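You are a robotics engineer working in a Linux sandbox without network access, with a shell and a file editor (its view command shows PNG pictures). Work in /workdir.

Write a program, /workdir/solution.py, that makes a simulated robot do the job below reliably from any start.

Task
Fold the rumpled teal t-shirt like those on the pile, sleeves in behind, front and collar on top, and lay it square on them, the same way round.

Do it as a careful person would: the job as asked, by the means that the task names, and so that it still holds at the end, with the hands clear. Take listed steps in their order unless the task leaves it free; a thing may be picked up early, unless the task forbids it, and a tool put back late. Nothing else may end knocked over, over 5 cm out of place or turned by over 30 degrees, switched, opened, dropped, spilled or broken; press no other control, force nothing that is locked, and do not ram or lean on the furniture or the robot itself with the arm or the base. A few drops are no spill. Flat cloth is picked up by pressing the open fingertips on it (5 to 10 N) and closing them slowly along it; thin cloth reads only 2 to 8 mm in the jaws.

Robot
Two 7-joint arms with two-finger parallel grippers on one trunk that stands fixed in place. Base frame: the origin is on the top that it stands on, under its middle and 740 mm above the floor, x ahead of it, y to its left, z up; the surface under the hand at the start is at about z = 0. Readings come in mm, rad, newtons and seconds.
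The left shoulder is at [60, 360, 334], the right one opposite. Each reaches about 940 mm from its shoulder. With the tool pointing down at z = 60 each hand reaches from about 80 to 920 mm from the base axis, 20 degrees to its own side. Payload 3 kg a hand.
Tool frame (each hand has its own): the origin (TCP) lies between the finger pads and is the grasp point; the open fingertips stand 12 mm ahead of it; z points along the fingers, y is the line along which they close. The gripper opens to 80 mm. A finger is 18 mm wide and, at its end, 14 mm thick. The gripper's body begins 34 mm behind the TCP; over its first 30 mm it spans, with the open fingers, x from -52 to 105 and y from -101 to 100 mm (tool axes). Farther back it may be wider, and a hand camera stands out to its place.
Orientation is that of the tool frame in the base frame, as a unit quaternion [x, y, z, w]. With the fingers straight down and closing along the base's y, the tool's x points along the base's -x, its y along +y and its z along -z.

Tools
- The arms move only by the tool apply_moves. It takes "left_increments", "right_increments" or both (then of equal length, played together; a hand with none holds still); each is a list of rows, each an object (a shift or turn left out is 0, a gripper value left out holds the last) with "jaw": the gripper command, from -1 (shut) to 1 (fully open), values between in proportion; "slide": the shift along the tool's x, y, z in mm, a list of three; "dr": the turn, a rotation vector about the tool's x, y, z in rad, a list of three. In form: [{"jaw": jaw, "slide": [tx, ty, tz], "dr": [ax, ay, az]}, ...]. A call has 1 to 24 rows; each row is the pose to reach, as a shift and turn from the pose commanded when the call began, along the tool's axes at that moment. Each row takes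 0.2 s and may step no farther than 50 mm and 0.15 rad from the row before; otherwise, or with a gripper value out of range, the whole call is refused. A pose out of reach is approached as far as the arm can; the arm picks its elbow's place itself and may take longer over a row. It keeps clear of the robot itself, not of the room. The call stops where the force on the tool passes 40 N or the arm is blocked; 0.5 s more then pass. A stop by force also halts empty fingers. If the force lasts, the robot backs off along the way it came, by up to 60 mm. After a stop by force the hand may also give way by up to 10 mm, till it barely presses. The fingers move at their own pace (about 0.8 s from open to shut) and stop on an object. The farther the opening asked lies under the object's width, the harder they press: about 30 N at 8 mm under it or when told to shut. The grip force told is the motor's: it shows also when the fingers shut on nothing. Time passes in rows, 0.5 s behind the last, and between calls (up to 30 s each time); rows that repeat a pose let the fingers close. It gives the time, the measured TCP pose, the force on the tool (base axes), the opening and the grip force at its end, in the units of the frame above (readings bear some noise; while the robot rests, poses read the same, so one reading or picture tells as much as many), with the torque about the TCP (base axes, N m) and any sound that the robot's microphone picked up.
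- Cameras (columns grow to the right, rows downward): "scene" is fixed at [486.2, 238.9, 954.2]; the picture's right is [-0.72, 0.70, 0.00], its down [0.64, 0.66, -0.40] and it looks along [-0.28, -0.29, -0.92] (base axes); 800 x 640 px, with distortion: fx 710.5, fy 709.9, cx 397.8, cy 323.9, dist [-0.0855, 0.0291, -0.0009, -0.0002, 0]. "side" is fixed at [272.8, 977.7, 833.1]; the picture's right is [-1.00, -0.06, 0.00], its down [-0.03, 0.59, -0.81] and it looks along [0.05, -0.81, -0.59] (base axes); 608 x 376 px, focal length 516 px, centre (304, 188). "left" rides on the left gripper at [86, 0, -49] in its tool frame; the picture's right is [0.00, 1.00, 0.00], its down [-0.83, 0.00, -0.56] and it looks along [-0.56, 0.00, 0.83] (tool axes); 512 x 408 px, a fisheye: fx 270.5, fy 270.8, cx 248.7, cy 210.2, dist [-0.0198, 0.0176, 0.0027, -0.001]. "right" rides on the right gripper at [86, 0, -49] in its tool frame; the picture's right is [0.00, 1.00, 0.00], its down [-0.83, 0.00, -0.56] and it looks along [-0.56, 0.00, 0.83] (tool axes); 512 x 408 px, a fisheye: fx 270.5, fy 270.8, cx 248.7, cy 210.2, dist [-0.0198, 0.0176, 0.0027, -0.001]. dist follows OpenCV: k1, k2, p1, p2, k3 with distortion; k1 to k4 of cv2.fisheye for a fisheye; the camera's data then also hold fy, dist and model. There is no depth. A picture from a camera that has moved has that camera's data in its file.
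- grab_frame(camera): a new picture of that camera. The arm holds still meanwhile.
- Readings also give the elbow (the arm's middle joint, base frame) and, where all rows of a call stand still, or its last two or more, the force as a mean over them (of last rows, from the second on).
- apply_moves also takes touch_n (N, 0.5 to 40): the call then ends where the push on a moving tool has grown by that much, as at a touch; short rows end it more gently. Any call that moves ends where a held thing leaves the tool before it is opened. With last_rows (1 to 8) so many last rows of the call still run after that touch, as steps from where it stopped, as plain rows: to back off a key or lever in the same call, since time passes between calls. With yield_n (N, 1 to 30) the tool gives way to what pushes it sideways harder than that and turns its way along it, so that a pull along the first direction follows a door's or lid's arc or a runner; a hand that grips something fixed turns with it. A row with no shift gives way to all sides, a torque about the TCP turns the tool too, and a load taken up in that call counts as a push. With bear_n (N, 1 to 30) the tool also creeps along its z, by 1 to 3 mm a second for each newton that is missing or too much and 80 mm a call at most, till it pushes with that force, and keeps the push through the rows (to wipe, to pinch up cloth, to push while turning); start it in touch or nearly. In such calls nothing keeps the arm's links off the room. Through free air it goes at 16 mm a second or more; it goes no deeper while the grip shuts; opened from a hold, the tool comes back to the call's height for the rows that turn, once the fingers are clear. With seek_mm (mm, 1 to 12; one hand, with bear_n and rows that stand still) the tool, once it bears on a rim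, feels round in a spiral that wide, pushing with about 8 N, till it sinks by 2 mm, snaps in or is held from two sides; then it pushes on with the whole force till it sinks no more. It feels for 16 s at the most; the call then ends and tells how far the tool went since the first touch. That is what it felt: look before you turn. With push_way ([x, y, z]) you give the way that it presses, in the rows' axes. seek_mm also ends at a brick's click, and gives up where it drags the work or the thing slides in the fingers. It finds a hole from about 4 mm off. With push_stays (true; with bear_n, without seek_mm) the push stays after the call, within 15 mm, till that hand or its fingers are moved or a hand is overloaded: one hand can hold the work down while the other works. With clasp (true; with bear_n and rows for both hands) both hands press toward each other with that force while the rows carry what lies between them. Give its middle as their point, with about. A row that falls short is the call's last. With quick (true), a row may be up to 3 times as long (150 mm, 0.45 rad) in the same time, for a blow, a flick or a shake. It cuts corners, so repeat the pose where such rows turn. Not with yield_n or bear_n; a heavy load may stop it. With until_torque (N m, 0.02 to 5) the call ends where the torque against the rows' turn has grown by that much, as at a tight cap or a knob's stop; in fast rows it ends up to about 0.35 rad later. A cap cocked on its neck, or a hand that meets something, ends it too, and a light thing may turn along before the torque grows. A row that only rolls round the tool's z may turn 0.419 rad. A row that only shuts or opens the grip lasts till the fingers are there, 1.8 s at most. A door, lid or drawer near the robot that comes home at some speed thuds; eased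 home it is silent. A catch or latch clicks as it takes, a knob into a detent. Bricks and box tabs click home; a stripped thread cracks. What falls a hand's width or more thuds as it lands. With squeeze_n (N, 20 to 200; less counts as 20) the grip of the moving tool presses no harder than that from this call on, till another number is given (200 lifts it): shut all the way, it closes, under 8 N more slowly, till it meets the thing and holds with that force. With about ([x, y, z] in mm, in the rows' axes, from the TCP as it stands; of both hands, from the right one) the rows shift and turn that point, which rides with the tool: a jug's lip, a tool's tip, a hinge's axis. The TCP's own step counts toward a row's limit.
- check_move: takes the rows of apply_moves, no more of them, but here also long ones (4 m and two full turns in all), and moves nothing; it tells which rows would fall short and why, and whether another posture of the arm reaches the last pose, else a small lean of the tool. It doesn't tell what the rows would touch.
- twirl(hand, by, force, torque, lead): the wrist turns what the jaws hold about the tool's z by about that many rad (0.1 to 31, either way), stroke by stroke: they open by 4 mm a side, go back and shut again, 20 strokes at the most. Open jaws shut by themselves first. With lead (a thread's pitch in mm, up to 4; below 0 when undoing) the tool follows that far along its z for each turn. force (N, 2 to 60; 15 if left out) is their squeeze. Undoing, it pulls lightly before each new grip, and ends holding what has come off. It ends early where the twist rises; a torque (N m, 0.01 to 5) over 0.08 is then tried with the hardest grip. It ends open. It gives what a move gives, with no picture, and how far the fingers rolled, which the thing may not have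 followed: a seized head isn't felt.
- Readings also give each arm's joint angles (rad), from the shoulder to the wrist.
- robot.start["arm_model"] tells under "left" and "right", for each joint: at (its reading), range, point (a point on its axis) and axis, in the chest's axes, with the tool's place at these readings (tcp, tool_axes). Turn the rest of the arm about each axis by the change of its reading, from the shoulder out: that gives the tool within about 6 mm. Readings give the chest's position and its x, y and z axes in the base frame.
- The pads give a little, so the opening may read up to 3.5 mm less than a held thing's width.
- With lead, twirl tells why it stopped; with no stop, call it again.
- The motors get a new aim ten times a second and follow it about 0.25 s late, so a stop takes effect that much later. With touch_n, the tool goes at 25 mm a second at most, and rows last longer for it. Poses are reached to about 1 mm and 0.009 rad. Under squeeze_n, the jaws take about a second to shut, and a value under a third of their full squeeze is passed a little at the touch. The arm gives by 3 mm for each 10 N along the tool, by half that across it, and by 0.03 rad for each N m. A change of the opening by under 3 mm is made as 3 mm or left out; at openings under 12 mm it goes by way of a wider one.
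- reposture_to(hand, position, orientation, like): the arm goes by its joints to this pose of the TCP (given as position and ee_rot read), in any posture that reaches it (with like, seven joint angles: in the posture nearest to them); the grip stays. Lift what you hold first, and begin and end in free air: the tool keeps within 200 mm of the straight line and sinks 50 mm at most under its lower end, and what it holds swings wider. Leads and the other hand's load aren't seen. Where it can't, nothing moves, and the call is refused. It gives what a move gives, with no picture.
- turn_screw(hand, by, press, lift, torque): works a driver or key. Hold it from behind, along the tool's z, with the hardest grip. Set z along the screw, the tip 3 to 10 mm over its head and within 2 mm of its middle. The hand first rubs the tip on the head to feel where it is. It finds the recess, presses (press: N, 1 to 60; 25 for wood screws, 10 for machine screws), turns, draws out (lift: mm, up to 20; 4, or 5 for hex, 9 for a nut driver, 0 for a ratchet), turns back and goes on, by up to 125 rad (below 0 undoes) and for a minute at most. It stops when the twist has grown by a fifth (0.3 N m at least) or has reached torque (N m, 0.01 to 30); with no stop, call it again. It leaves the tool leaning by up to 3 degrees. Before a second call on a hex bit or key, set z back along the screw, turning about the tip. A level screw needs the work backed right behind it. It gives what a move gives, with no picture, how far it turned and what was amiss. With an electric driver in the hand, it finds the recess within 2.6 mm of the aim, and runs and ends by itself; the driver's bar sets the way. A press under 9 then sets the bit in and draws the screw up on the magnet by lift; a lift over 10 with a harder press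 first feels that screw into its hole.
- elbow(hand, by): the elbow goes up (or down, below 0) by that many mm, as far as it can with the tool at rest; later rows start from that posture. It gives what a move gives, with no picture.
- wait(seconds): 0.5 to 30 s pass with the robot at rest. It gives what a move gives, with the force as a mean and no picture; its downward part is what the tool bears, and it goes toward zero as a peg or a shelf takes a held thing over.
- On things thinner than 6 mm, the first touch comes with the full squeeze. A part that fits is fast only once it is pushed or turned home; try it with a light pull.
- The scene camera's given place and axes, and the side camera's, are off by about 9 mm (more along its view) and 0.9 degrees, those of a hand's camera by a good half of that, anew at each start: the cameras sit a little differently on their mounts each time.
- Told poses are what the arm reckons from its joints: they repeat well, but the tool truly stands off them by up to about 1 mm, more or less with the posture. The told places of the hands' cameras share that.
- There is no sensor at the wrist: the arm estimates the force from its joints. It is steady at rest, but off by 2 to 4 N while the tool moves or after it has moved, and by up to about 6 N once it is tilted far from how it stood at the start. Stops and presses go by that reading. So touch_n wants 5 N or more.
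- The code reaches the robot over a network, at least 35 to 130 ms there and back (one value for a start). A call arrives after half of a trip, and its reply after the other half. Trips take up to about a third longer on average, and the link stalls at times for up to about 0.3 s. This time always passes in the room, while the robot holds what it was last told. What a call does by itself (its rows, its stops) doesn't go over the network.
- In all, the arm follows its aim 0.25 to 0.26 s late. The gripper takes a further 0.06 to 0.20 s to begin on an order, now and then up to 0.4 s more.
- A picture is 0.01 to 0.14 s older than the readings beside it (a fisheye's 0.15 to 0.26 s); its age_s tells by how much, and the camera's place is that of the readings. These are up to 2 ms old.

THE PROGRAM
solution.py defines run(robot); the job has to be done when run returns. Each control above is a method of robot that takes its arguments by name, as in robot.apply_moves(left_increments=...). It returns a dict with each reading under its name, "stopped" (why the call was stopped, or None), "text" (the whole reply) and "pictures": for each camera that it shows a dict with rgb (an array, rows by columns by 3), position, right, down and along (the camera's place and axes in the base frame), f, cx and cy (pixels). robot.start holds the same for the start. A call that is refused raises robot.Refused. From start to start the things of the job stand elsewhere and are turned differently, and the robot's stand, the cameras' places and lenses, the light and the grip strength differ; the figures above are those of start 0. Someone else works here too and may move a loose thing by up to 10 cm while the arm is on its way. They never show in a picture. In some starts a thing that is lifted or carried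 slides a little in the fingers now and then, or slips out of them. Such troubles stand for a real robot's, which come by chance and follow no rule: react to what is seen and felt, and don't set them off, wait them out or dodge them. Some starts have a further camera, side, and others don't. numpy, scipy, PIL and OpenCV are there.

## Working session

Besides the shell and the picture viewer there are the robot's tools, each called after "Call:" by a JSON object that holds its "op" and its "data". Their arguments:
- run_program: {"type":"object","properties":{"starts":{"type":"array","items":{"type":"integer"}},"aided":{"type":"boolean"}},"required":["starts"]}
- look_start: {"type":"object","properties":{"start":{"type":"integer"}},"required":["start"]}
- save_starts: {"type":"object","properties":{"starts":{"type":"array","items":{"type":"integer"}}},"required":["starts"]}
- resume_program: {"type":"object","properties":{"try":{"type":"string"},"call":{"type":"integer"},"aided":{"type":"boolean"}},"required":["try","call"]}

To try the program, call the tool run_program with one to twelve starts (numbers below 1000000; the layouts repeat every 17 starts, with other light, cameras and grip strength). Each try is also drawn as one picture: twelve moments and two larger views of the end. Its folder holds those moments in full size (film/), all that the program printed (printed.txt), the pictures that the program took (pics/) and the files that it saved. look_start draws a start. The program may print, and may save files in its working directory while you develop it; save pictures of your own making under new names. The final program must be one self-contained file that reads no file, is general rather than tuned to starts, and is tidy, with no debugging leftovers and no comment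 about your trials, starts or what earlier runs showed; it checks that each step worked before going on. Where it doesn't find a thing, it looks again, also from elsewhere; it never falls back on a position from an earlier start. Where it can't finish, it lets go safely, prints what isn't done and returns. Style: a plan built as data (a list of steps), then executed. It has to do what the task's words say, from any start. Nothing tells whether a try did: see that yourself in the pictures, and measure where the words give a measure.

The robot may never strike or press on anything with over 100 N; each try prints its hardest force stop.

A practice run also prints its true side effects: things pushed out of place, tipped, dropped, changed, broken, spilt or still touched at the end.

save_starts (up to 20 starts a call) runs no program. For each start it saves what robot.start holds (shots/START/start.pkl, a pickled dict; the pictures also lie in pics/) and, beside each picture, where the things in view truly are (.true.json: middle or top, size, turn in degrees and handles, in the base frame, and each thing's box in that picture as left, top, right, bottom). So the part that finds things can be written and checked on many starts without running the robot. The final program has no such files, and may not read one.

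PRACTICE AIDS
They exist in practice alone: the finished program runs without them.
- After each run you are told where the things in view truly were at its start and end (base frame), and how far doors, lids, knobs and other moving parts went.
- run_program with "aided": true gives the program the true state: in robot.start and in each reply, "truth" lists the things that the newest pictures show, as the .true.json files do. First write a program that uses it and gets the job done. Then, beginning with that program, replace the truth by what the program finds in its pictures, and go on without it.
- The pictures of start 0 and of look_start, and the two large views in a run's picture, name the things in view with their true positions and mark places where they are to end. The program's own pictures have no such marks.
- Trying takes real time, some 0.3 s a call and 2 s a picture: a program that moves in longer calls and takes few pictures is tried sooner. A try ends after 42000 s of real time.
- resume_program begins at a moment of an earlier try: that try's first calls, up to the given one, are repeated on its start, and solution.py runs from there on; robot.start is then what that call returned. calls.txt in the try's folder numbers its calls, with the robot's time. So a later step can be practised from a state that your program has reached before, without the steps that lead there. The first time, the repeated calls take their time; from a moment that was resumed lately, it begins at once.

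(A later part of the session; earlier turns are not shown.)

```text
   own [[299.0, 121.0, 46.0], [351.0, 205.0, 42.0], [244.0, 208.0, 22.0], [400.0, -28.0, 12.0]] neck [225.0, 147.0, 37.0] open 0.33 top 99.0
[84.4 r2303] end | l [380.0, 313.0, 300.0] F[0.3, -0.5, -0.3] o79.9 | r [380.0, -146.0, 299.0] F[1.5, 1.8, -0.8] o79.9 [-2.0, 1.1, 2.3, 2.7, -0.8, 1.4, -0.8] [0.4, -0.5, 0.1, 2.6, 0.1, 1.0, -1.0]
   own [[299.0, 121.0, 46.0], [351.0, 205.0, 42.0], [244.0, 207.0, 20.0], [391.0, -26.0, 1.0]] neck [224.0, 148.0, 34.0] open 0.33 top 99.0

start 3: the program ran to its end; ended at 58 s after 43 calls; force stops 0; side effects: none; picture: runs/004_start3/film.png
truly, at the start (base frame, mm): teal t-shirt middle [341.0, -99.0, 11.0], its own corners (two of the hem, then the upper outer ends) [[453.0, 7.0, 2.0], [494.0, -257.0, 2.0], [212.0, -203.0, 3.0], [370.0, 97.0, 1.0]], the middle of its top edge [224.0, -70.0, 3.0], 55% lying open; folded teal t-shirt middle [322.0, 339.0, 31.0], turned 95.0 degrees; folded blue t-shirt middle [310.0, 331.0, 10.0], turned 93.0 degrees
truly, at the end (base frame, mm): teal t-shirt middle [473.0, -131.0, 10.0], its own corners (two of the hem, then the upper outer ends) [[436.0, -356.0, 2.0], [548.0, -285.0, 14.0], [422.0, -12.0, 1.0], [487.0, -9.0, 7.0]], the middle of its top edge [501.0, 58.0, 17.0], 45% lying open; folded teal t-shirt middle [322.0, 339.0, 31.0], turned 95.0 degrees
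, 0.4, 2.1, 2.3, -0.5, 1.2, -0.6] [-0.2, -0.5, 0.3, 2.6, -0.1, 1.0, -1.5]
   own [[302.0, -337.0, 10.0], [548.0, -286.0, 15.0], [426.0, -14.0, 9.0], [332.0, 18.0, 21.0]] neck [459.0, 62.0, 2.0] open 0.64 top 31.0
neck to edge 112.34416908991315
[41.9 r1184] down | l [381.0, 35.0, 16.0] F[-1.1, 1.0, 6.4] o40.0 | r [367.0, -320.0, 15.0] F[0.2, -3.5, 6.7] o39.6 [-1.6, -0.6, 2.5, 2.4, 0.7, 0.4, -1.3] [-0.1, 0.3, 0.0, 2.8, -1.2, 0.1, -0.4]
[44.1 r1289] shut3 | l [398.0, 34.0, 15.0] F[-1.8, 1.7, 10.7] o4.1 | r [384.0, -320.0, 15.0] F[-1.0, -3.1, 9.1] o4.4 [-1.6, -0.6, 2.5, 2.4, 0.7, 0.4, -1.3] [-0.1, 0.3, 0.1, 2.8, -1.1, 0.1, -0.5]
[47.0 r1401] up | l [553.0, 30.0, 163.0] F[-0.5, 0.0, -2.2] o4.1 | r [539.0, -327.0, 164.0] F[0.4, -1.7, -1.3] o4.4 [-1.7, -0.6, 2.3, 2.0, 0.5, 0.9, -1.3] [-0.4, 0.1, 0.5, 2.4, -0.2, 0.6, -1.2]
   own [[520.0, -356.0, 110.0], [549.0, -285.0, 14.0], [424.0, -13.0, 3.0], [515.0, -7.0, 34.0]] neck [534.0, 57.0, 56.0] open 0.27 top 171.0
[49.3 r1508] lowered | l [401.0, 36.0, 20.0] F[0.2, -0.4, 0.5] o4.1 | r [386.0, -322.0, 21.0] F[0.6, -0.4, 1.6] o4.8 [-1.4, -0.7, 2.5, 2.5, 0.6, 0.2, -1.1] [-0.1, 0.3, 0.1, 2.8, -1.1, 0.2, -0.5]
   own [[418.0, -355.0, 2.0], [548.0, -286.0, 16.0], [422.0, -12.0, 1.0], [486.0, -9.0, 8.0]] neck [493.0, 60.0, 19.0] open 0.45 top 38.0
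[53.0 r1581] tuck2 | l [472.0, 111.0, 298.0] F[0.4, -2.3, 0.1] o79.9 | r [474.0, -340.0, 300.0] F[0.5, -2.8, -0.9] o79.9 [-0.7, -0.4, 1.2, 2.3, 0.2, 1.1, -1.2] [-0.2, -0.4, 0.3, 2.5, -0.1, 1.0, -1.4]
   own [[436.0, -356.0, 2.0], [548.0, -285.0, 14.0], [422.0, -12.0, 1.0], [487.0, -9.0, 7.0]] neck [501.0, 58.0, 17.0] open 0.45 top 38.0
  NOTE left hand out of reach, approached as far as the arm can: row 5 (row 5: the arm would meet the other arm; short by 12.0 mm and 0.052 rad) / right hand out of reach, approached as far as the arm can: row 5 (row 5: the arm would meet the other arm; short by 10.0 mm and 0.052 rad) / stops so far: 1 / stopped in row 5 (left hand): the arm was blocked (arm near the other arm); the commanded pose is now
  MISS 123 [-2.122, -0.71, 2.813, 1.583, 0.379, 0.981, -2.361] [-0.328, -0.157, 0.92, 2.878, 0.271, 0.269, 0.082]
[57.4 r1597] FAILED | l [550.0, -116.0, 131.0] F[-0.2, 0.9, 1.7] o40.0 | r [386.0, -183.0, 130.0] F[1.3, -0.4, 0.3] o40.0 [-2.1, -0.7, 2.8, 1.6, 0.4, 1.0, -2.4] [-0.3, -0.2, 0.9, 2.9, 0.3, 0.3, 0.1]
   own [[436.0, -356.0, 2.0], [548.0, -285.0, 14.0], [422.0, -12.0, 1.0], [487.0, -9.0, 7.0]] neck [501.0, 58.0, 17.0] open 0.45 top 38.0

start 4: the program ran to its end; ended at 88 s after 55 calls; force stops 0; side effects: none; picture: runs/004_start4/film.png
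truly, at the start (base frame, mm): teal t-shirt middle [336.0, -301.0, 11.0], its own corners (two of the hem, then the upper outer ends) [[423.0, -176.0, 2.0], [517.0, -425.0, 2.0], [231.0, -430.0, 3.0], [324.0, -104.0, 1.0]], the middle of its top edge [215.0, -297.0, 3.0], 55% lying open; folded teal t-shirt middle [449.0, 172.0, 31.0], turned 90.0 degrees; folded blue t-shirt middle [439.0, 169.0, 10.0], turned 88.0 degrees
truly, at the end (base frame, mm): teal t-shirt middle [447.0, 89.0, 48.0], its own corners (two of the hem, then the upper outer ends) [[341.0, 68.0, 27.0], [547.0, 54.0, 2.0], [495.0, 67.0, 2.0], [491.0, 56.0, 43.0]], the middle of its top edge [353.0, 111.0, 49.0], 20% lying open; folded teal t-shirt middle [449.0, 172.0, 31.0], turned 90.0 degrees; candle tin middle [480.0, 480.0, 10.0], turned 100.0 degrees; wax bar middle [360.0, 470.0, 9.0], turned 82.0 degrees; folded blue t-shirt middle [439.0, 169.0, 10.0], turned 88.0 degrees; green mailer left inner wall middle [455.0, 606.0, 2.0], turned to -0.0 degrees (shut 90.0, open 0.0); green mailer left wall top middle [455.0, 640.0, 2.0], turned to -0.0 degrees (shut 90.0, open 0.0); green mailer left outer wall middle [455.0, 675.0, 2.0], turned to -0.0 degrees (shut 90.0, open 0.0); green mailer left back ear middle [379.0, 690.0, 2.0], turned to 0.0 degrees (shut 90.0, open 0.0); green mailer left front ear middle [531.0, 690.0, 2.0], turned to -0.0 degrees (shut 90.0, open 0.0)
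truly, parts that move: green mailer left inner wall turns from 90 (shut) to 0 (open) degrees: -0 at the start, -0 to -0 on the way, -0 at the end; green mailer left wall top turns from 90 (shut) to 0 (open) degrees: -0 at the start, -0 to -0 on the way, -0 at the end; green mailer left outer wall turns from 90 (shut) to 0 (open) degrees: -0 at the start, -0 to -0 on the way, -0 at the end; green mailer left front ear turns from 90 (shut) to 0 (open) degrees: -0 at the start, -0 to -0 on the way, -0 at the end; green mailer left back ear turns from 90 (shut) to 0 (open) degrees: 0 at the start, 0 to 0 on the way, 0 at the end
 l [554.0, 0.0, 162.0] F[0.9, 1.0, 0.9] o0.0 | r [538.0, -359.0, 163.0] F[1.2, -0.1, -1.3] o3.1 [-0.1, 0.6, 0.8, 1.9, -0.6, 1.0, -0.6] [-0.2, 0.1, 0.2, 2.5, -0.2, 0.6, -1.4]
   own [[544.0, -359.0, 128.0], [582.0, -215.0, 19.0], [417.0, 17.0, 5.0], [346.0, -127.0, 27.0]] neck [445.0, 7.0, 19.0] open 0.44 top 155.0
[55.2 r1604] lowered | l [396.0, 5.0, 20.0] F[0.3, 1.8, 0.6] o0.0 | r [381.0, -353.0, 21.0] F[2.4, -1.3, -0.4] o3.1 [0.3, 0.6, 0.5, 2.3, -1.3, 0.6, 0.3] [0.1, 0.3, -0.2, 2.8, -1.1, 0.1, -0.6]
   own [[392.0, -359.0, 5.0], [592.0, -232.0, 18.0], [417.0, 17.0, 5.0], [346.0, -127.0, 27.0]] neck [445.0, 7.0, 19.0] open 0.5 top 56.0
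[60.3 r1675] tuck2 | l [475.0, 66.0, 300.0] F[0.2, 0.7, 0.2] o80.0 | r [476.0, -386.0, 300.0] F[1.3, -1.0, -2.7] o80.0 [-0.1, -0.0, 0.8, 2.2, -0.1, 1.1, -0.9] [0.0, -0.4, -0.0, 2.5, -0.2, 1.0, -1.4]
   own [[393.0, -357.0, 2.0], [592.0, -232.0, 18.0], [417.0, 17.0, 5.0], [346.0, -127.0, 27.0]] neck [445.0, 7.0, 19.0] open 0.5 top 56.0
[65.6 r1704] down | l [537.0, -211.0, 17.0] F[0.8, -0.1, 0.2] o30.0 | r [397.0, -207.0, 16.0] F[1.9, -3.4, 0.1] o30.4 [0.4, 1.3, 0.8, 1.1, -0.7, 1.2, -2.1] [0.0, 0.4, 0.2, 2.6, -1.6, 0.1, 1.8]
[71.2 r1852] shut0 | l [537.0, -211.0, 17.0] F[1.1, -0.2, 0.0] o0.0 | r [397.0, -207.0, 16.0] F[1.7, -3.3, 0.3] o4.5 [0.4, 1.3, 0.8, 1.1, -0.7, 1.1, -2.1] [0.0, 0.4, 0.2, 2.6, -1.6, 0.1, 1.8]
[76.4 r2013] carry | l [502.0, 245.0, 303.0] F[2.0, -0.6, -0.7] o0.0 | r [501.0, 98.0, 305.0] F[-0.1, -0.8, -0.8] o4.0 [-0.8, 0.1, 0.9, 2.0, 0.2, 1.5, -1.4] [0.5, 0.5, 0.2, 1.5, 0.4, 1.5, -0.9]
   own [[410.0, 68.0, 69.0], [584.0, 6.0, 1.0], [517.0, 73.0, 1.0], [454.0, 76.0, 224.0]] neck [424.0, 115.0, 85.0] open 0.15 top 312.0
{'name': 'folded teal t-shirt', 'centre': [449.0, 172.0, 31.0], 'size': [189.0, 229.0, 21.0], 'yaw': 90.0, 'tilt': 0, 'foot_top_z': [21.0, 42.0]}
[81.8 r2145] placed | l [548.0, 247.0, 64.0] F[1.9, -1.1, -0.6] o0.0 | r [548.0, 100.0, 63.0] F[1.1, -1.9, -0.2] o4.2 [-0.5, 0.6, 0.7, 2.1, -0.2, 0.8, -1.2] [0.6, 0.8, 0.1, 1.5, 0.3, 1.0, -1.1]
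   own [[341.0, 68.0, 32.0], [547.0, 54.0, 2.0], [495.0, 67.0, 1.0], [493.0, 57.0, 44.0]] neck [356.0, 110.0, 57.0] open 0.2 top 95.0
[87.0 r2230] end | l [451.0, 373.0, 300.0] F[0.8, 0.0, 1.6] o80.0 | r [451.0, -88.0, 300.0] F[0.9, -2.5, -0.3] o79.6 [-0.7, -0.6, 0.7, 2.6, 0.4, 1.0, -1.9] [0.6, -0.2, 0.0, 2.3, 0.0, 1.0, -1.0]
   own [[341.0, 68.0, 27.0], [547.0, 54.0, 2.0], [495.0, 67.0, 2.0], [491.0, 56.0, 43.0]] neck [353.0, 111.0, 49.0] open 0.2 top 91.0

start 5: the program ran to its end; ended at 79 s after 55 calls; force stops 0; side effects: none; picture: runs/004_start5/film.png
truly, at the start (base frame, mm): teal t-shirt middle [357.0, -290.0, 11.0], its own corners (two of the hem, then the upper outer ends) [[366.0, -136.0, 2.0], [577.0, -299.0, 2.0], [336.0, -454.0, 3.0], [244.0, -128.0, 1.0]], the middle of its top edge [253.0, -349.0, 3.0], 55% lying open; folded teal t-shirt middle [402.0, 224.0, 31.0], turned 113.0 degrees; folded blue t-shirt middle [395.0, 217.0, 10.0], turned 111.0 degrees
truly, at the end (base frame, mm): teal t-shirt middle [384.0, 231.0, 55.0], its own corners (two of the hem, then the upper outer ends) [[376.0, 103.0, 26.0], [343.0, 301.0, 38.0], [289.0, 253.0, 47.0], [337.0, 187.0, 44.0]], the middle of its top edge [271.0, 177.0, 33.0], 34% lying open; folded teal t-shirt middle [402.0, 224.0, 31.0], turned 113.0 degrees; wax bar middle [360.0, 470.0, 9.0], turned 82.0 degrees; candle tin middle [480.0, 480.0, 10.0], turned 100.0 degrees; green mailer left inner wall middle [455.0, 606.0, 2.0], turned to -0.0 degrees (shut 90.0, open 0.0); folded blue t-shirt middle [395.0, 217.0, 10.0], turned 111.0 degrees; green mailer left wall top middle [455.0, 640.0, 2.0], turned to -0.0 degrees (shut 90.0, open 0.0); green mailer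 left outer wall middle [455.0, 675.0, 2.0], turned to -0.0 degrees (shut 90.0, open 0.0); green mailer left back ear middle [379.0, 690.0, 2.0], turned to 0.0 degrees (shut 90.0, open 0.0); green mailer left lid wing middle [301.0, 695.0, 2.0], turned to 0.0 degrees (shut 90.0, open 0.0); green mailer left front ear middle [531.0, 690.0, 2.0], turned to -0.0 degrees (shut 90.0, open 0.0)
truly, parts that move: green mailer left inner wall turns from 90 (shut) to 0 (open) degrees: -0 at the start, -0 to -0 on the way, -0 at the end; green mailer left wall top turns from 90 (shut) to 0 (open) degrees: -0 at the start, -0 to -0 on the way, -0 at the end; green mailer left outer wall turns from 90 (shut) to 0 (open) degrees: -0 at the start, -0 to -0 on the way, -0 at the end; green mailer left front ear turns from 90 (shut) to 0 (open) degrees: -0 at the start, -0 to -0 on the way, -0 at the end; green mailer left back ear turns from 90 (shut) to 0 (open) degrees: 0 at the start, 0 to 0 on the way, 0 at the end; green mailer left lid wing turns from 90 (shut) to 0 (open) degrees: 0 at the start, 0 to 0 on the way, 0 at the end
-1.4, -2.8] o3.7 | r [543.0, -351.0, 162.0] F[0.6, 1.2, -0.9] o3.4 [-0.1, 0.6, 0.8, 1.9, -0.6, 1.0, -0.6] [-0.4, 0.1, 0.5, 2.4, -0.2, 0.6, -1.3]
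   own [[511.0, -374.0, 111.0], [508.0, -352.0, 2.0], [443.0, -26.0, 2.0], [497.0, -28.0, 21.0]] neck [534.0, 41.0, 72.0] open 0.27 top 166.0
[52.2 r1464] lowered | l [396.0, 9.0, 20.0] F[1.9, 0.8, 0.1] o4.1 | r [385.0, -348.0, 21.0] F[0.3, 0.6, 0.0] o3.4 [0.2, 0.6, 0.5, 2.3, -1.3, 0.6, 0.3] [-0.2, 0.3, 0.1, 2.8, -1.2, 0.2, -0.5]
   own [[423.0, -375.0, 20.0], [507.0, -352.0, 2.0], [443.0, -27.0, 1.0], [489.0, -28.0, 10.0]] neck [478.0, 39.0, 9.0] open 0.42 top 49.0
[55.9 r1539] tuck2 | l [474.0, 79.0, 300.0] F[0.3, 0.2, -2.7] o79.9 | r [475.0, -369.0, 300.0] F[0.4, 0.6, -0.7] o79.9 [-0.2, -0.1, 0.8, 2.2, -0.1, 1.1, -0.9] [-0.1, -0.4, 0.2, 2.5, -0.1, 1.0, -1.5]
   own [[417.0, -375.0, 13.0], [507.0, -352.0, 2.0], [443.0, -27.0, 1.0], [490.0, -28.0, 10.0]] neck [482.0, 39.0, 9.0] open 0.43 top 48.0
[61.4 r1565] down | l [541.0, -177.0, 17.0] F[0.2, 0.0, -0.5] o29.9 | r [400.0, -174.0, 16.0] F[-0.3, 1.6, 0.4] o29.6 [0.3, 1.2, 0.7, 1.2, -0.7, 1.0, -2.1] [-0.1, 0.4, 0.4, 2.6, -1.5, 0.2, 1.8]
[64.1 r1633] shut1 | l [541.0, -174.0, 17.0] F[0.7, -0.3, -0.6] o3.1 | r [400.0, -170.0, 16.0] F[-0.4, -0.3, 0.4] o4.1 [0.3, 1.2, 0.7, 1.3, -0.7, 1.0, -2.1] [-0.1, 0.4, 0.4, 2.6, -1.5, 0.2, 1.8]
[69.0 r1783] carry | l [420.0, 311.0, 306.0] F[1.1, -0.4, -1.8] o3.1 | r [476.0, 176.0, 305.0] F[1.7, -0.1, 0.3] o4.1 [-0.7, -0.3, 0.6, 2.4, 0.5, 1.5, -1.4] [0.5, 0.8, 0.5, 1.0, 0.1, 1.8, -1.0]
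   own [[484.0, 156.0, 98.0], [451.0, 360.0, 126.0], [424.0, 295.0, 94.0], [454.0, 237.0, 114.0]] neck [397.0, 224.0, 52.0] open 0.17 top 308.0
{'name': 'folded teal t-shirt', 'centre': [402.0, 224.0, 31.0], 'size': [189.0, 229.0, 21.0], 'yaw': 113.0, 'tilt': 0, 'foot_top_z': [21.0, 42.0]}
[73.5 r1905] placed | l [466.0, 329.0, 64.0] F[-1.5, -0.7, -1.0] o3.1 | r [522.0, 196.0, 64.0] F[1.7, 0.1, -0.1] o3.7 [-0.6, 0.3, 0.6, 2.5, 0.2, 0.6, -1.3] [0.6, 1.1, 0.4, 1.1, -0.0, 1.3, -1.1]
   own [[376.0, 103.0, 26.0], [343.0, 301.0, 38.0], [291.0, 253.0, 48.0], [337.0, 187.0, 45.0]] neck [272.0, 177.0, 38.0] open 0.33 top 87.0
[78.7 r1963] end | l [402.0, 425.0, 300.0] F[1.0, -0.2, -2.4] o79.6 | r [403.0, -37.0, 300.0] F[-0.3, 0.8, -0.4] o79.6 [-0.6, -0.7, 0.4, 2.7, 0.3, 1.0, -2.0] [0.4, -0.2, 0.4, 2.4, 0.1, 1.0, -0.9]
   own [[376.0, 103.0, 26.0], [343.0, 301.0, 38.0], [289.0, 253.0, 47.0], [337.0, 187.0, 44.0]] neck [271.0, 177.0, 33.0] open 0.34 top 89.0

start 6: the program ran to its end; ended at 63 s after 43 calls; force stops 0; side effects: none; picture: runs/004_start6/film.png
truly, at the start (base frame, mm): teal t-shirt middle [316.0, -267.0, 11.0], its own corners (two of the hem, then the upper outer ends) [[363.0, -121.0, 2.0], [526.0, -332.0, 2.0], [254.0, -421.0, 3.0], [247.0, -82.0, 1.0]], the middle of its top edge [200.0, -298.0, 3.0], 55% lying open; folded teal t-shirt middle [337.0, 130.0, 31.0], turned 106.0 degrees; folded blue t-shirt middle [327.0, 118.0, 10.0], turned 103.0 degrees
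truly, at the end (base frame, mm): teal t-shirt middle [447.0, -253.0, 10.0], its own corners (two of the hem, then the upper outer ends) [[357.0, -477.0, 2.0], [516.0, -440.0, 1.0], [406.0, -120.0, 1.0], [446.0, -145.0, 4.0]], the middle of its top edge [467.0, -60.0, 16.0], 48% lying open; folded teal t-shirt middle [337.0, 130.0, 31.0], turned 106.0 degrees; folded blue t-shirt middle [327.0, 118.0, 10.0], turned 103.0 degrees
476.0, 10.0], [502.0, -444.0, 1.0], [408.0, -118.0, 8.0], [311.0, -118.0, 19.0]] neck [428.0, -62.0, 14.0] open 0.66 top 34.0
[41.7 r1220] tuck1 | l [410.0, -6.0, 299.0] F[1.7, -0.9, -1.1] o79.5 | r [408.0, -456.0, 299.0] F[0.6, -0.3, 0.5] o79.5 [-0.2, -0.0, 1.1, 2.2, -0.1, 1.1, -0.7] [-0.2, -0.6, -0.0, 2.7, -0.2, 1.0, -1.7]
   own [[301.0, -482.0, 11.0], [516.0, -440.0, 1.0], [408.0, -119.0, 6.0], [310.0, -121.0, 19.0]] neck [427.0, -63.0, 12.0] open 0.66 top 33.0
neck to edge 119.59863510534197
[44.5 r1255] down | l [356.0, -90.0, 16.0] F[0.2, 0.5, 3.8] o30.2 | r [341.0, -446.0, 15.0] F[-0.6, -0.4, 4.7] o29.8 [0.3, 0.7, 0.7, 2.1, -0.9, 0.7, -0.0] [-0.0, 0.3, -0.4, 2.9, -0.9, -0.1, -1.0]
[50.3 r1472] shut2 | l [357.0, -90.0, 15.0] F[0.4, 0.0, 8.1] o4.2 | r [341.0, -446.0, 15.0] F[-2.0, -2.1, 18.1] o2.8 [0.3, 0.7, 0.6, 2.1, -0.9, 0.7, -0.0] [0.0, 0.3, -0.5, 2.9, -0.9, -0.1, -1.0]
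[52.4 r1529] up | l [528.0, -96.0, 162.0] F[1.2, 0.4, 0.7] o4.2 | r [512.0, -454.0, 164.0] F[-0.8, -0.2, -0.8] o2.8 [0.2, 0.7, 0.7, 1.7, -0.6, 1.0, -0.5] [-0.3, 0.0, 0.1, 2.5, -0.2, 0.6, -1.6]
   own [[495.0, -488.0, 128.0], [516.0, -440.0, 1.0], [407.0, -120.0, 2.0], [478.0, -142.0, 28.0]] neck [510.0, -65.0, 55.0] open 0.27 top 164.0
[54.7 r1572] lowered | l [371.0, -88.0, 20.0] F[2.7, -0.6, 0.9] o4.2 | r [355.0, -446.0, 20.0] F[1.2, 0.0, 1.0] o3.0 [0.5, 0.7, 0.5, 2.1, -1.1, 0.7, 0.3] [0.0, 0.3, -0.5, 2.8, -1.3, -0.0, -0.7]
   own [[371.0, -481.0, 5.0], [516.0, -440.0, 1.0], [406.0, -120.0, 1.0], [446.0, -145.0, 4.0]] neck [467.0, -60.0, 15.0] open 0.47 top 37.0
[58.4 r1627] tuck2 | l [451.0, -5.0, 300.0] F[0.5, 1.0, 1.0] o80.0 | r [449.0, -456.0, 300.0] F[-0.4, -0.9, 0.1] o79.8 [-0.1, 0.1, 0.9, 2.0, -0.2, 1.2, -0.7] [-0.2, -0.4, 0.0, 2.6, -0.2, 0.9, -1.6]
   own [[357.0, -477.0, 2.0], [516.0, -440.0, 1.0], [406.0, -120.0, 1.0], [446.0, -145.0, 4.0]] neck [467.0, -60.0, 16.0] open 0.48 top 37.0
  NOTE stops so far: 1 / stopped in row 7 (left hand): the arm was blocked (arm near the other arm); the commanded pose is now the measured one
  MISS 104 [0.457, 1.166, 0.806, 1.047, -0.66, 1.244, -1.834] [-0.19, -0.19, 0.469, 2.955, 0.23, 0.438, -0.105]
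[62.6 r1644] FAILED | l [520.0, -246.0, 115.0] F[2.1, 0.7, 0.3] o30.0 | r [364.0, -293.0, 116.0] F[1.0, 0.6, -0.4] o29.5 [0.5, 1.2, 0.8, 1.0, -0.7, 1.2, -1.8] [-0.2, -0.2, 0.5, 3.0, 0.2, 0.4, -0.1]
   own [[357.0, -477.0, 2.0], [516.0, -440.0, 1.0], [406.0, -120.0, 1.0], [446.0, -145.0, 4.0]] neck [467.0, -60.0, 16.0] open 0.48 top 37.0

start 7: the program ran to its end; ended at 79 s after 55 calls; force stops 0; side effects: none; picture: runs/004_start7/film.png
truly, at the start (base frame, mm): teal t-shirt middle [296.0, -102.0, 11.0], its own corners (two of the hem, then the upper outer ends) [[340.0, 45.0, 2.0], [508.0, -163.0, 2.0], [237.0, -258.0, 3.0], [223.0, 81.0, 1.0]], the middle of its top edge [181.0, -136.0, 3.0], 55% lying open; folded teal t-shirt middle [280.0, 350.0, 31.0], turned 95.0 degrees; folded blue t-shirt middle [268.0, 342.0, 10.0], turned 93.0 degrees; candle tin middle [430.0, 580.0, 10.0], turned 100.0 degrees; wax bar middle [310.0, 570.0, 9.0], turned 82.0 degrees
truly, at the end (base frame, mm): teal t-shirt middle [261.0, 265.0, 50.0], its own corners (two of the hem, then the upper outer ends) [[166.0, 265.0, 65.0], [245.0, 163.0, 4.0], [316.0, 228.0, 1.0], [193.0, 308.0, 65.0]], the middle of its top edge [273.0, 250.0, 34.0], 25% lying open; folded teal t-shirt middle [280.0, 350.0, 31.0], turned 95.0 degrees; candle tin middle [430.0, 580.0, 10.0], turned 100.0 degrees; wax bar middle [310.0, 570.0, 9.0], turned 82.0 degrees; green mailer left inner wall middle [405.0, 706.0, 2.0], turned to -0.0 degrees (shut 90.0, open 0.0); green mailer left wall top middle [405.0, 740.0, 2.0], turned to -0.0 degrees (shut 90.0, open 0.0); folded blue t-shirt middle [268.0, 342.0, 10.0], turned 93.0 degrees; green mailer left outer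 wall middle [405.0, 775.0, 2.0], turned to -0.0 degrees (shut 90.0, open 0.0); green mailer left back ear middle [329.0, 790.0, 2.0], turned to 0.0 degrees (shut 90.0, open 0.0); green mailer left front ear middle [481.0, 790.0, 2.0], turned to -0.0 degrees (shut 90.0, open 0.0); green mailer left lid wing middle [251.0, 795.0, 2.0], turned to 0.0 degrees (shut 90.0, open 0.0)
truly, parts that move: green mailer left inner wall turns from 90 (shut) to 0 (open) degrees: -0 at the start, -0 to -0 on the way, -0 at the end; green mailer left wall top turns from 90 (shut) to 0 (open) degrees: -0 at the start, -0 to -0 on the way, -0 at the end; green mailer left outer wall turns from 90 (shut) to 0 (open) degrees: -0 at the start, -0 to -0 on the way, -0 at the end; green mailer left back ear turns from 90 (shut) to 0 (open) degrees: 0 at the start, 0 to 0 on the way, 0 at the end; green mailer left front ear turns from 90 (shut) to 0 (open) degrees: -0 at the start, -0 to -0 on the way, -0 at the end; green mailer left lid wing turns from 90 (shut) to 0 (open) degrees: 0 at the start, 0 to 0 on the way, 0 at the end
, 162.0] F[0.1, 0.0, -0.6] o2.9 | r [521.0, -323.0, 161.0] F[-0.1, 0.3, 0.2] o4.6 [-1.7, -0.5, 2.3, 2.1, 0.4, 0.8, -1.3] [-0.6, 0.1, 0.7, 2.5, -0.2, 0.6, -1.2]
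   own [[481.0, -351.0, 116.0], [481.0, -336.0, 5.0], [394.0, -3.0, 3.0], [489.0, -14.0, 29.0]] neck [530.0, 66.0, 61.0] open 0.32 top 162.0
[49.1 r1456] lowered | l [376.0, 41.0, 20.0] F[1.9, 0.9, 0.6] o2.9 | r [364.0, -317.0, 21.0] F[2.0, -0.6, 1.2] o4.6 [-1.4, -0.6, 2.5, 2.5, 0.6, 0.1, -1.0] [-0.3, 0.3, 0.3, 2.8, -1.3, 0.2, -0.3]
   own [[383.0, -348.0, 3.0], [477.0, -335.0, 4.0], [392.0, -2.0, 1.0], [485.0, -13.0, 5.0]] neck [470.0, 69.0, 3.0] open 0.45 top 35.0
[52.7 r1558] tuck2 | l [454.0, 111.0, 300.0] F[0.0, -2.2, -0.1] o79.8 | r [456.0, -339.0, 300.0] F[0.1, 0.2, 0.5] o80.0 [-0.6, -0.4, 1.1, 2.3, 0.2, 1.1, -1.2] [-0.3, -0.5, 0.4, 2.6, 0.0, 1.0, -1.5]
   own [[372.0, -346.0, 2.0], [471.0, -336.0, 4.0], [392.0, -2.0, 1.0], [485.0, -14.0, 5.0]] neck [471.0, 68.0, 2.0] open 0.46 top 34.0
[58.9 r1591] down | l [519.0, -149.0, 17.0] F[1.8, 0.6, 0.3] o29.4 | r [380.0, -144.0, 17.0] F[-0.7, 0.2, 7.5] o29.6 [0.2, 1.2, 0.9, 1.5, -0.9, 1.0, -2.0] [-1.9, -0.5, 2.8, 2.6, 1.3, 0.0, -0.3]
[63.1 r1697] shut3 | l [519.0, -146.0, 16.0] F[0.2, -0.7, 1.2] o0.0 | r [380.0, -140.0, 17.0] F[0.7, -1.5, 5.1] o4.4 [0.1, 1.2, 0.9, 1.5, -0.9, 1.0, -2.0] [-1.7, -0.5, 2.6, 2.6, 1.4, 0.1, -0.4]
[68.3 r1838] carry | l [325.0, 427.0, 307.0] F[1.9, 0.7, 0.3] o0.0 | r [336.0, 282.0, 304.0] F[1.8, -0.8, -0.4] o1.7 [-2.3, 1.0, 2.1, 2.5, -0.4, 1.7, -1.1] [0.4, 0.8, 0.9, 1.3, -0.0, 1.4, -0.4]
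   own [[248.0, 289.0, 93.0], [361.0, 172.0, 20.0], [375.0, 230.0, 1.0], [295.0, 302.0, 91.0]] neck [333.0, 264.0, 26.0] open 0.17 top 301.0
{'name': 'folded teal t-shirt', 'centre': [280.0, 350.0, 31.0], 'size': [189.0, 229.0, 21.0], 'yaw': 95.0, 'tilt': 0, 'foot_top_z': [21.0, 42.0]}
[73.2 r1966] placed | l [372.0, 432.0, 64.0] F[-1.6, -0.7, -1.0] o0.0 | r [385.0, 286.0, 64.0] F[0.5, -0.8, 0.9] o1.7 [-1.6, 0.5, 1.2, 2.7, -0.6, 0.8, -1.3] [0.6, 1.1, 0.6, 1.4, -0.2, 0.9, -0.6]
   own [[173.0, 261.0, 77.0], [245.0, 163.0, 4.0], [316.0, 228.0, 1.0], [199.0, 307.0, 71.0]] neck [273.0, 250.0, 34.0] open 0.24 top 95.0
[78.7 r2024] end | l [380.0, 552.0, 300.0] F[1.9, 0.1, -2.3] o80.0 | r [380.0, 89.0, 300.0] F[0.4, -0.7, 0.9] o80.0 [-2.6, 0.9, 2.2, 2.6, -0.8, 1.3, -1.5] [0.2, 0.1, 0.8, 2.1, -0.0, 1.0, -0.6]
   own [[166.0, 265.0, 65.0], [245.0, 163.0, 4.0], [316.0, 228.0, 1.0], [193.0, 308.0, 65.0]] neck [273.0, 250.0, 34.0] open 0.25 top 95.0

start 9: the program ran to its end; ended at 40 s after 31 calls; force stops 1, the hardest at 40 N; side effects: cs shirt is still touched; picture: runs/004_start9/film.png
truly, at the start (base frame, mm): teal t-shirt middle [300.0, -157.0, 11.0], its own corners (two of the hem, then the upper outer ends) [[392.0, -34.0, 2.0], [478.0, -286.0, 2.0], [191.0, -283.0, 3.0], [295.0, 40.0, 1.0]], the middle of its top edge [180.0, -149.0, 3.0], 55% lying open; folded teal t-shirt middle [303.0, 164.0, 31.0], turned 58.0 degrees; folded blue t-shirt middle [294.0, 162.0, 10.0], turned 55.0 degrees
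truly, at the end (base frame, mm): teal t-shirt middle [399.0, -229.0, 6.0], its own corners (two of the hem, then the upper outer ends) [[268.0, -448.0, 12.0], [489.0, -429.0, 2.0], [384.0, -112.0, 9.0], [211.0, -99.0, 9.0]], the middle of its top edge [417.0, -35.0, 2.0], 70% lying open; folded teal t-shirt middle [303.0, 164.0, 31.0], turned 58.0 degrees; folded blue t-shirt middle [294.0, 162.0, 10.0], turned 55.0 degrees
wn [[271.0, -415.0, 15.0], [544.0, -402.0, 16.0], [561.0, -128.0, -54.0], [213.0, -96.0, 8.0]] neck [410.0, -35.0, 14.0] open 0.76 top 41.0
[23.1 r693] flat | l [395.0, 10.0, 301.0] F[1.5, -0.7, 0.1] o80.0 | r [400.0, -441.0, 298.0] F[1.6, 0.1, -0.9] o79.8 [-0.8, 0.5, 1.8, 2.2, -0.6, 1.3, -0.3] [-0.1, -0.6, -0.1, 2.8, -0.2, 1.0, -1.6]
   own [[258.0, -418.0, 11.0], [534.0, -434.0, 25.0], [561.0, -128.0, -54.0], [213.0, -96.0, 8.0]] neck [410.0, -34.0, 16.0] open 0.83 top 40.0
frame [410. -34.] [0.03592885 0.99935435]
[25.8 r724] down | l [501.0, -67.0, 16.0] F[1.7, -0.6, 6.9] o40.0 | r [489.0, -421.0, 16.0] F[1.0, -0.9, 6.5] o39.8 [0.0, 1.0, 0.8, 1.8, -1.0, 0.9, -0.2] [-0.1, 0.4, -0.1, 2.6, -0.3, 0.2, -1.4]
[27.7 r801] shut1 | l [484.0, -67.0, 16.0] F[3.4, -1.6, 6.2] o4.0 | r [473.0, -421.0, 16.0] F[0.4, -0.6, 5.7] o3.9 [0.0, 1.0, 0.8, 1.9, -1.0, 0.9, -0.2] [-0.1, 0.4, -0.1, 2.6, -0.3, 0.1, -1.4]
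[29.8 r881] up | l [307.0, -57.0, 183.0] F[1.5, -1.3, -0.6] o3.9 | r [292.0, -417.0, 183.0] F[2.5, -0.8, -1.6] o3.8 [-0.4, 0.5, 1.4, 2.3, -0.7, 0.9, -0.1] [-0.1, -0.5, -0.2, 3.0, -0.2, 1.0, -1.6]
   own [[249.0, -424.0, 11.0], [313.0, -427.0, 144.0], [344.0, -108.0, 46.0], [212.0, -96.0, 8.0]] neck [322.0, -34.0, 78.0] open 0.25 top 184.0
[32.2 r954] lowered | l [509.0, -66.0, 20.0] F[1.5, -1.0, 2.3] o4.0 | r [497.0, -425.0, 20.0] F[-1.7, 0.1, 3.4] o3.8 [0.0, 1.1, 0.9, 1.6, -0.8, 1.2, -0.5] [-0.0, 0.5, -0.1, 2.4, -0.2, 0.6, -1.5]
   own [[268.0, -446.0, 13.0], [485.0, -431.0, 1.0], [385.0, -112.0, 10.0], [211.0, -97.0, 8.0]] neck [416.0, -36.0, 2.0] open 0.69 top 31.0
[36.6 r1052] tuck1 | l [396.0, 9.0, 301.0] F[1.0, 0.6, -0.1] o80.0 | r [401.0, -441.0, 300.0] F[1.0, -0.6, -1.5] o80.0 [-0.8, 0.4, 1.8, 2.2, -0.5, 1.3, -0.4] [-0.0, -0.6, -0.1, 2.7, -0.3, 1.0, -1.5]
   own [[270.0, -447.0, 12.0], [489.0, -429.0, 2.0], [384.0, -112.0, 9.0], [211.0, -98.0, 8.0]] neck [415.0, -36.0, 2.0] open 0.7 top 31.0
neck to edge 116.06863585415022
  NOTE stops so far: 1, the hardest at 40 N / stopped in row 10 (right hand): the force on the tool passed its limit at 40 N (the readings are from after the stop); the commanded pose is now the measured one
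[39.7 r1122] FAILED | l [341.0, -63.0, 16.0] F[1.6, -0.2, 1.7] o40.0 | r [330.0, -418.0, 18.0] F[-1.4, -0.6, 2.9] o39.6 [0.1, 0.8, 0.8, 2.2, -1.0, 0.7, 0.1] [0.1, 0.2, -0.3, 3.0, -0.4, 0.0, -1.4]
   own [[268.0, -448.0, 12.0], [489.0, -429.0, 2.0], [384.0, -112.0, 9.0], [211.0, -99.0, 9.0]] neck [416.0, -35.0, 2.0] open 0.7 top 31.0

start 11: the program ran to its end; ended at 43 s after 32 calls; force stops 1, the hardest at 40 N; side effects: cs shirt is still touched; picture: runs/004_start11/film.png
truly, at the start (base frame, mm): teal t-shirt middle [294.0, -145.0, 11.0], its own corners (two of the hem, then the upper outer ends) [[375.0, -15.0, 2.0], [482.0, -259.0, 2.0], [196.0, -280.0, 3.0], [271.0, 51.0, 1.0]], the middle of its top edge [173.0, -147.0, 3.0], 55% lying open; folded teal t-shirt middle [402.0, 186.0, 31.0], turned 84.0 degrees; folded blue t-shirt middle [392.0, 188.0, 10.0], turned 82.0 degrees
truly, at the end (base frame, mm): teal t-shirt middle [409.0, -168.0, 6.0], its own corners (two of the hem, then the upper outer ends) [[274.0, -390.0, 13.0], [474.0, -383.0, 2.0], [443.0, -33.0, 1.0], [223.0, -31.0, 3.0]], the middle of its top edge [426.0, 19.0, 3.0], 71% lying open; folded teal t-shirt middle [402.0, 186.0, 31.0], turned 84.0 degrees; folded blue t-shirt middle [392.0, 188.0, 10.0], turned 82.0 degrees
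.2] [-0.1, -0.6, 0.1, 2.7, -0.1, 1.0, -1.5]
   own [[269.0, -377.0, 12.0], [541.0, -363.0, 22.0], [565.0, -142.0, 6.0], [219.0, -33.0, 4.0]] neck [431.0, 24.0, 13.0] open 0.79 top 37.0
frame [431.  24.] [0.06718879 0.99774028]
[27.3 r810] down | l [521.0, -12.0, 15.0] F[-1.6, 2.7, 5.9] o40.3 | r [495.0, -366.0, 16.0] F[-0.7, -1.0, 6.2] o39.9 [-0.2, 1.1, 1.0, 1.9, -1.2, 1.0, -0.2] [-0.1, 0.4, 0.0, 2.5, -0.5, 0.2, -1.1]
[29.5 r887] shut3 | l [504.0, -10.0, 15.0] F[1.8, 2.5, 4.3] o3.4 | r [480.0, -365.0, 16.0] F[1.3, -0.3, 6.6] o3.4 [-0.2, 1.1, 1.0, 1.9, -1.2, 1.0, -0.2] [-0.1, 0.4, 0.0, 2.6, -0.5, 0.2, -1.1]
[31.7 r963] up | l [326.0, 3.0, 183.0] F[1.1, 1.3, -1.3] o3.4 | r [302.0, -355.0, 184.0] F[0.3, 0.1, 0.6] o3.4 [-0.6, 0.8, 1.6, 2.4, -1.0, 1.1, -0.0] [-0.0, -0.5, 0.1, 3.0, -0.0, 1.0, -1.4]
   own [[245.0, -374.0, 3.0], [321.0, -372.0, 136.0], [379.0, -55.0, 71.0], [219.0, -34.0, 4.0]] neck [345.0, 28.0, 73.0] open 0.28 top 183.0
[34.1 r1044] lowered | l [520.0, -8.0, 20.0] F[0.3, 1.5, 0.5] o3.4 | r [496.0, -368.0, 20.0] F[0.9, -0.3, -0.3] o3.4 [-0.2, 1.2, 1.0, 1.7, -1.0, 1.2, -0.4] [-0.1, 0.4, 0.1, 2.4, -0.3, 0.6, -1.3]
   own [[265.0, -386.0, 12.0], [469.0, -384.0, 1.0], [438.0, -32.0, 1.0], [219.0, -33.0, 3.0]] neck [419.0, 22.0, 5.0] open 0.7 top 29.0
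[38.5 r1155] tuck1 | l [404.0, 66.0, 300.0] F[0.4, 1.3, -0.6] o79.8 | r [406.0, -384.0, 299.0] F[-0.3, -0.8, 0.6] o80.0 [-1.0, 0.7, 1.9, 2.3, -0.8, 1.4, -0.2] [-0.1, -0.6, 0.1, 2.7, -0.2, 1.0, -1.5]
   own [[275.0, -390.0, 13.0], [475.0, -383.0, 2.0], [443.0, -33.0, 1.0], [219.0, -34.0, 3.0]] neck [427.0, 21.0, 4.0] open 0.7 top 29.0
neck to edge 115.01295274236796
[41.4 r1194] down | l [352.0, -5.0, 17.0] F[-1.2, 3.1, 10.6] o39.5 | r [328.0, -357.0, 19.0] F[-2.3, 0.5, 18.8] o38.2 [-0.2, 0.9, 1.0, 2.3, -1.3, 0.8, 0.1] [-0.0, 0.2, -0.1, 2.9, -0.7, 0.1, -0.9]
  NOTE stops so far: 1, the hardest at 40 N / stopped in row 2 (right hand): the force on the tool passed its limit at 40 N (the readings are from after the stop); the commanded pose is now the measured one
  MISS 17 [-0.202, 0.873, 0.984, 2.314, -1.299, 0.808, 0.138] [-0.005, 0.232, -0.099, 2.934, -0.702, 0.131, -0.894]
[42.3 r1256] FAILED | l [352.0, -5.0, 17.0] F[0.4, 1.5, 2.4] o29.8 | r [329.0, -356.0, 18.0] F[-0.7, -0.2, 10.7] o29.4 [-0.2, 0.9, 1.0, 2.3, -1.3, 0.8, 0.1] [-0.0, 0.2, -0.1, 2.9, -0.7, 0.1, -0.9]
   own [[274.0, -390.0, 13.0], [474.0, -383.0, 2.0], [443.0, -33.0, 1.0], [223.0, -31.0, 3.0]] neck [426.0, 19.0, 3.0] open 0.71 top 29.0

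start 13: the program ran to its end; ended at 85 s after 55 calls; force stops 0; side effects: none; picture: runs/004_start13/film.png
truly, at the start (base frame, mm): teal t-shirt middle [341.0, -336.0, 11.0], its own corners (two of the hem, then the upper outer ends) [[409.0, -198.0, 2.0], [539.0, -431.0, 2.0], [256.0, -478.0, 3.0], [300.0, -142.0, 1.0]], the middle of its top edge [221.0, -349.0, 3.0], 55% lying open; folded teal t-shirt middle [297.0, 157.0, 31.0], turned 116.0 degrees; folded blue t-shirt middle [290.0, 152.0, 10.0], turned 113.0 degrees
truly, at the end (base frame, mm): teal t-shirt middle [287.0, 164.0, 54.0], its own corners (two of the hem, then the upper outer ends) [[292.0, 44.0, 36.0], [175.0, 210.0, 39.0], [178.0, 170.0, 44.0], [270.0, 96.0, 45.0]], the middle of its top edge [186.0, 106.0, 31.0], 34% lying open; folded teal t-shirt middle [297.0, 157.0, 31.0], turned 116.0 degrees; wax bar middle [360.0, 370.0, 9.0], turned 82.0 degrees; candle tin middle [480.0, 380.0, 10.0], turned 100.0 degrees; green mailer left inner wall middle [455.0, 506.0, 2.0], turned to -0.0 degrees (shut 90.0, open 0.0); green mailer left wall top middle [455.0, 540.0, 2.0], turned to -0.0 degrees (shut 90.0, open 0.0); folded blue t-shirt middle [290.0, 152.0, 10.0], turned 113.0 degrees; green mailer left outer wall middle [455.0, 575.0, 2.0], turned to -0.0 degrees (shut 90.0, open 0.0); green mailer left back ear middle [379.0, 590.0, 2.0], turned to 0.0 degrees (shut 90.0, open 0.0); green mailer left lid wing middle [301.0, 595.0, 2.0], turned to 0.0 degrees (shut 90.0, open 0.0); green mailer left front ear middle [531.0, 590.0, 2.0], turned to -0.0 degrees (shut 90.0, open 0.0)
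truly, parts that move: green mailer left inner wall turns from 90 (shut) to 0 (open) degrees: -0 at the start, -0 to -0 on the way, -0 at the end; green mailer left wall top turns from 90 (shut) to 0 (open) degrees: -0 at the start, -0 to -0 on the way, -0 at the end; green mailer left back ear turns from 90 (shut) to 0 (open) degrees: 0 at the start, 0 to 0 on the way, 0 at the end; green mailer left outer wall turns from 90 (shut) to 0 (open) degrees: -0 at the start, -0 to -0 on the way, -0 at the end; green mailer left lid wing turns from 90 (shut) to 0 (open) degrees: 0 at the start, 0 to 0 on the way, 0 at the end; green mailer left front ear turns from 90 (shut) to 0 (open) degrees: -0 at the start, -0 to -0 on the way, -0 at the end; green mailer back wall turns from 90 (shut) to 0 (open) degrees: -0 at the start, -0 to -0 on the way, -0 at the end; green mailer lid turns from 90 (shut) to 0 (open) degrees: -0 at the start, -0 to -0 on the way, -0 at the end
] o3.1 | r [540.0, -432.0, 163.0] F[-0.1, -0.8, -0.2] o4.0 [0.1, 0.7, 0.7, 1.7, -0.6, 1.0, -0.5] [-0.6, 0.1, 0.4, 2.4, -0.2, 0.6, -1.5]
   own [[520.0, -465.0, 109.0], [481.0, -451.0, 2.0], [440.0, -114.0, 5.0], [518.0, -103.0, 45.0]] neck [519.0, -52.0, 29.0] open 0.25 top 164.0
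[54.0 r1646] lowered | l [401.0, -69.0, 20.0] F[1.7, -1.8, 0.5] o3.1 | r [388.0, -427.0, 21.0] F[0.5, -2.0, 1.8] o4.2 [0.4, 0.7, 0.5, 2.1, -1.1, 0.6, 0.2] [-0.4, 0.3, 0.0, 2.7, -1.2, 0.1, -0.7]
   own [[418.0, -462.0, 2.0], [481.0, -451.0, 2.0], [439.0, -113.0, 1.0], [492.0, -104.0, 17.0]] neck [510.0, -55.0, 13.0] open 0.46 top 31.0
[57.5 r1712] tuck2 | l [475.0, 8.0, 300.0] F[-1.4, -0.5, 0.1] o79.6 | r [475.0, -440.0, 300.0] F[-0.3, -0.2, -0.2] o79.4 [-0.0, 0.1, 0.8, 2.0, -0.2, 1.2, -0.7] [-0.3, -0.4, 0.1, 2.5, -0.2, 0.9, -1.6]
   own [[417.0, -461.0, 2.0], [481.0, -451.0, 2.0], [439.0, -113.0, 1.0], [492.0, -104.0, 17.0]] neck [511.0, -55.0, 12.0] open 0.47 top 30.0
[63.8 r1751] down | l [540.0, -273.0, 20.0] F[-0.4, -0.4, 5.4] o39.6 | r [398.0, -265.0, 17.0] F[1.1, -0.9, 2.4] o39.6 [0.4, 1.5, 1.1, 0.9, -1.2, 1.1, -2.0] [-0.3, 0.4, 0.3, 2.6, -1.8, 0.1, 1.7]
[69.4 r1925] shut0 | l [540.0, -272.0, 19.0] F[1.5, -0.3, 3.4] o2.4 | r [397.0, -265.0, 17.0] F[-0.4, -1.8, 3.3] o4.4 [0.4, 1.5, 1.1, 0.9, -1.2, 1.1, -1.9] [-0.3, 0.4, 0.3, 2.6, -1.8, 0.1, 1.8]
[75.9 r2081] carry | l [310.0, 245.0, 304.0] F[0.0, -1.4, -0.4] o2.4 | r [375.0, 114.0, 302.0] F[2.1, -1.7, -1.8] o4.0 [-1.8, 1.4, 2.0, 2.7, -0.6, 1.5, -0.1] [0.4, 0.4, 0.5, 1.7, 0.2, 1.5, -1.1]
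   own [[381.0, 95.0, 106.0], [313.0, 265.0, 95.0], [310.0, 228.0, 86.0], [362.0, 150.0, 120.0]] neck [323.0, 171.0, 67.0] open 0.14 top 307.0
{'name': 'folded teal t-shirt', 'centre': [297.0, 157.0, 31.0], 'size': [189.0, 229.0, 21.0], 'yaw': 116.0, 'tilt': 0, 'foot_top_z': [21.0, 42.0]}
[80.2 r2225] placed | l [351.0, 265.0, 64.0] F[-1.7, -1.9, 1.3] o2.4 | r [414.0, 134.0, 66.0] F[0.5, -2.0, 0.5] o4.0 [-1.5, 0.9, 1.2, 2.8, -1.1, 0.7, -0.3] [0.5, 0.7, 0.4, 1.8, 0.1, 0.9, -1.2]
   own [[293.0, 44.0, 40.0], [175.0, 210.0, 39.0], [178.0, 171.0, 45.0], [270.0, 96.0, 46.0]] neck [185.0, 106.0, 33.0] open 0.33 top 86.0
[84.7 r2326] end | l [381.0, 357.0, 300.0] F[0.4, -1.1, 0.3] o79.9 | r [379.0, -103.0, 301.0] F[0.6, -1.8, -0.6] o79.9 [-2.1, 1.2, 2.2, 2.7, -0.8, 1.4, -0.8] [0.3, -0.4, 0.3, 2.6, 0.2, 1.0, -1.0]
   own [[292.0, 44.0, 36.0], [175.0, 210.0, 39.0], [178.0, 170.0, 44.0], [270.0, 96.0, 45.0]] neck [186.0, 106.0, 31.0] open 0.34 top 84.0

start 14: the program ran to its end; ended at 73 s after 55 calls; force stops 0; side effects: cs shirt is still touched; picture: runs/004_start14/film.png
truly, at the start (base frame, mm): teal t-shirt middle [297.0, -153.0, 11.0], its own corners (two of the hem, then the upper outer ends) [[351.0, -9.0, 2.0], [503.0, -228.0, 2.0], [226.0, -303.0, 3.0], [237.0, 36.0, 1.0]], the middle of its top edge [179.0, -178.0, 3.0], 55% lying open; folded teal t-shirt middle [272.0, 221.0, 31.0], turned 116.0 degrees
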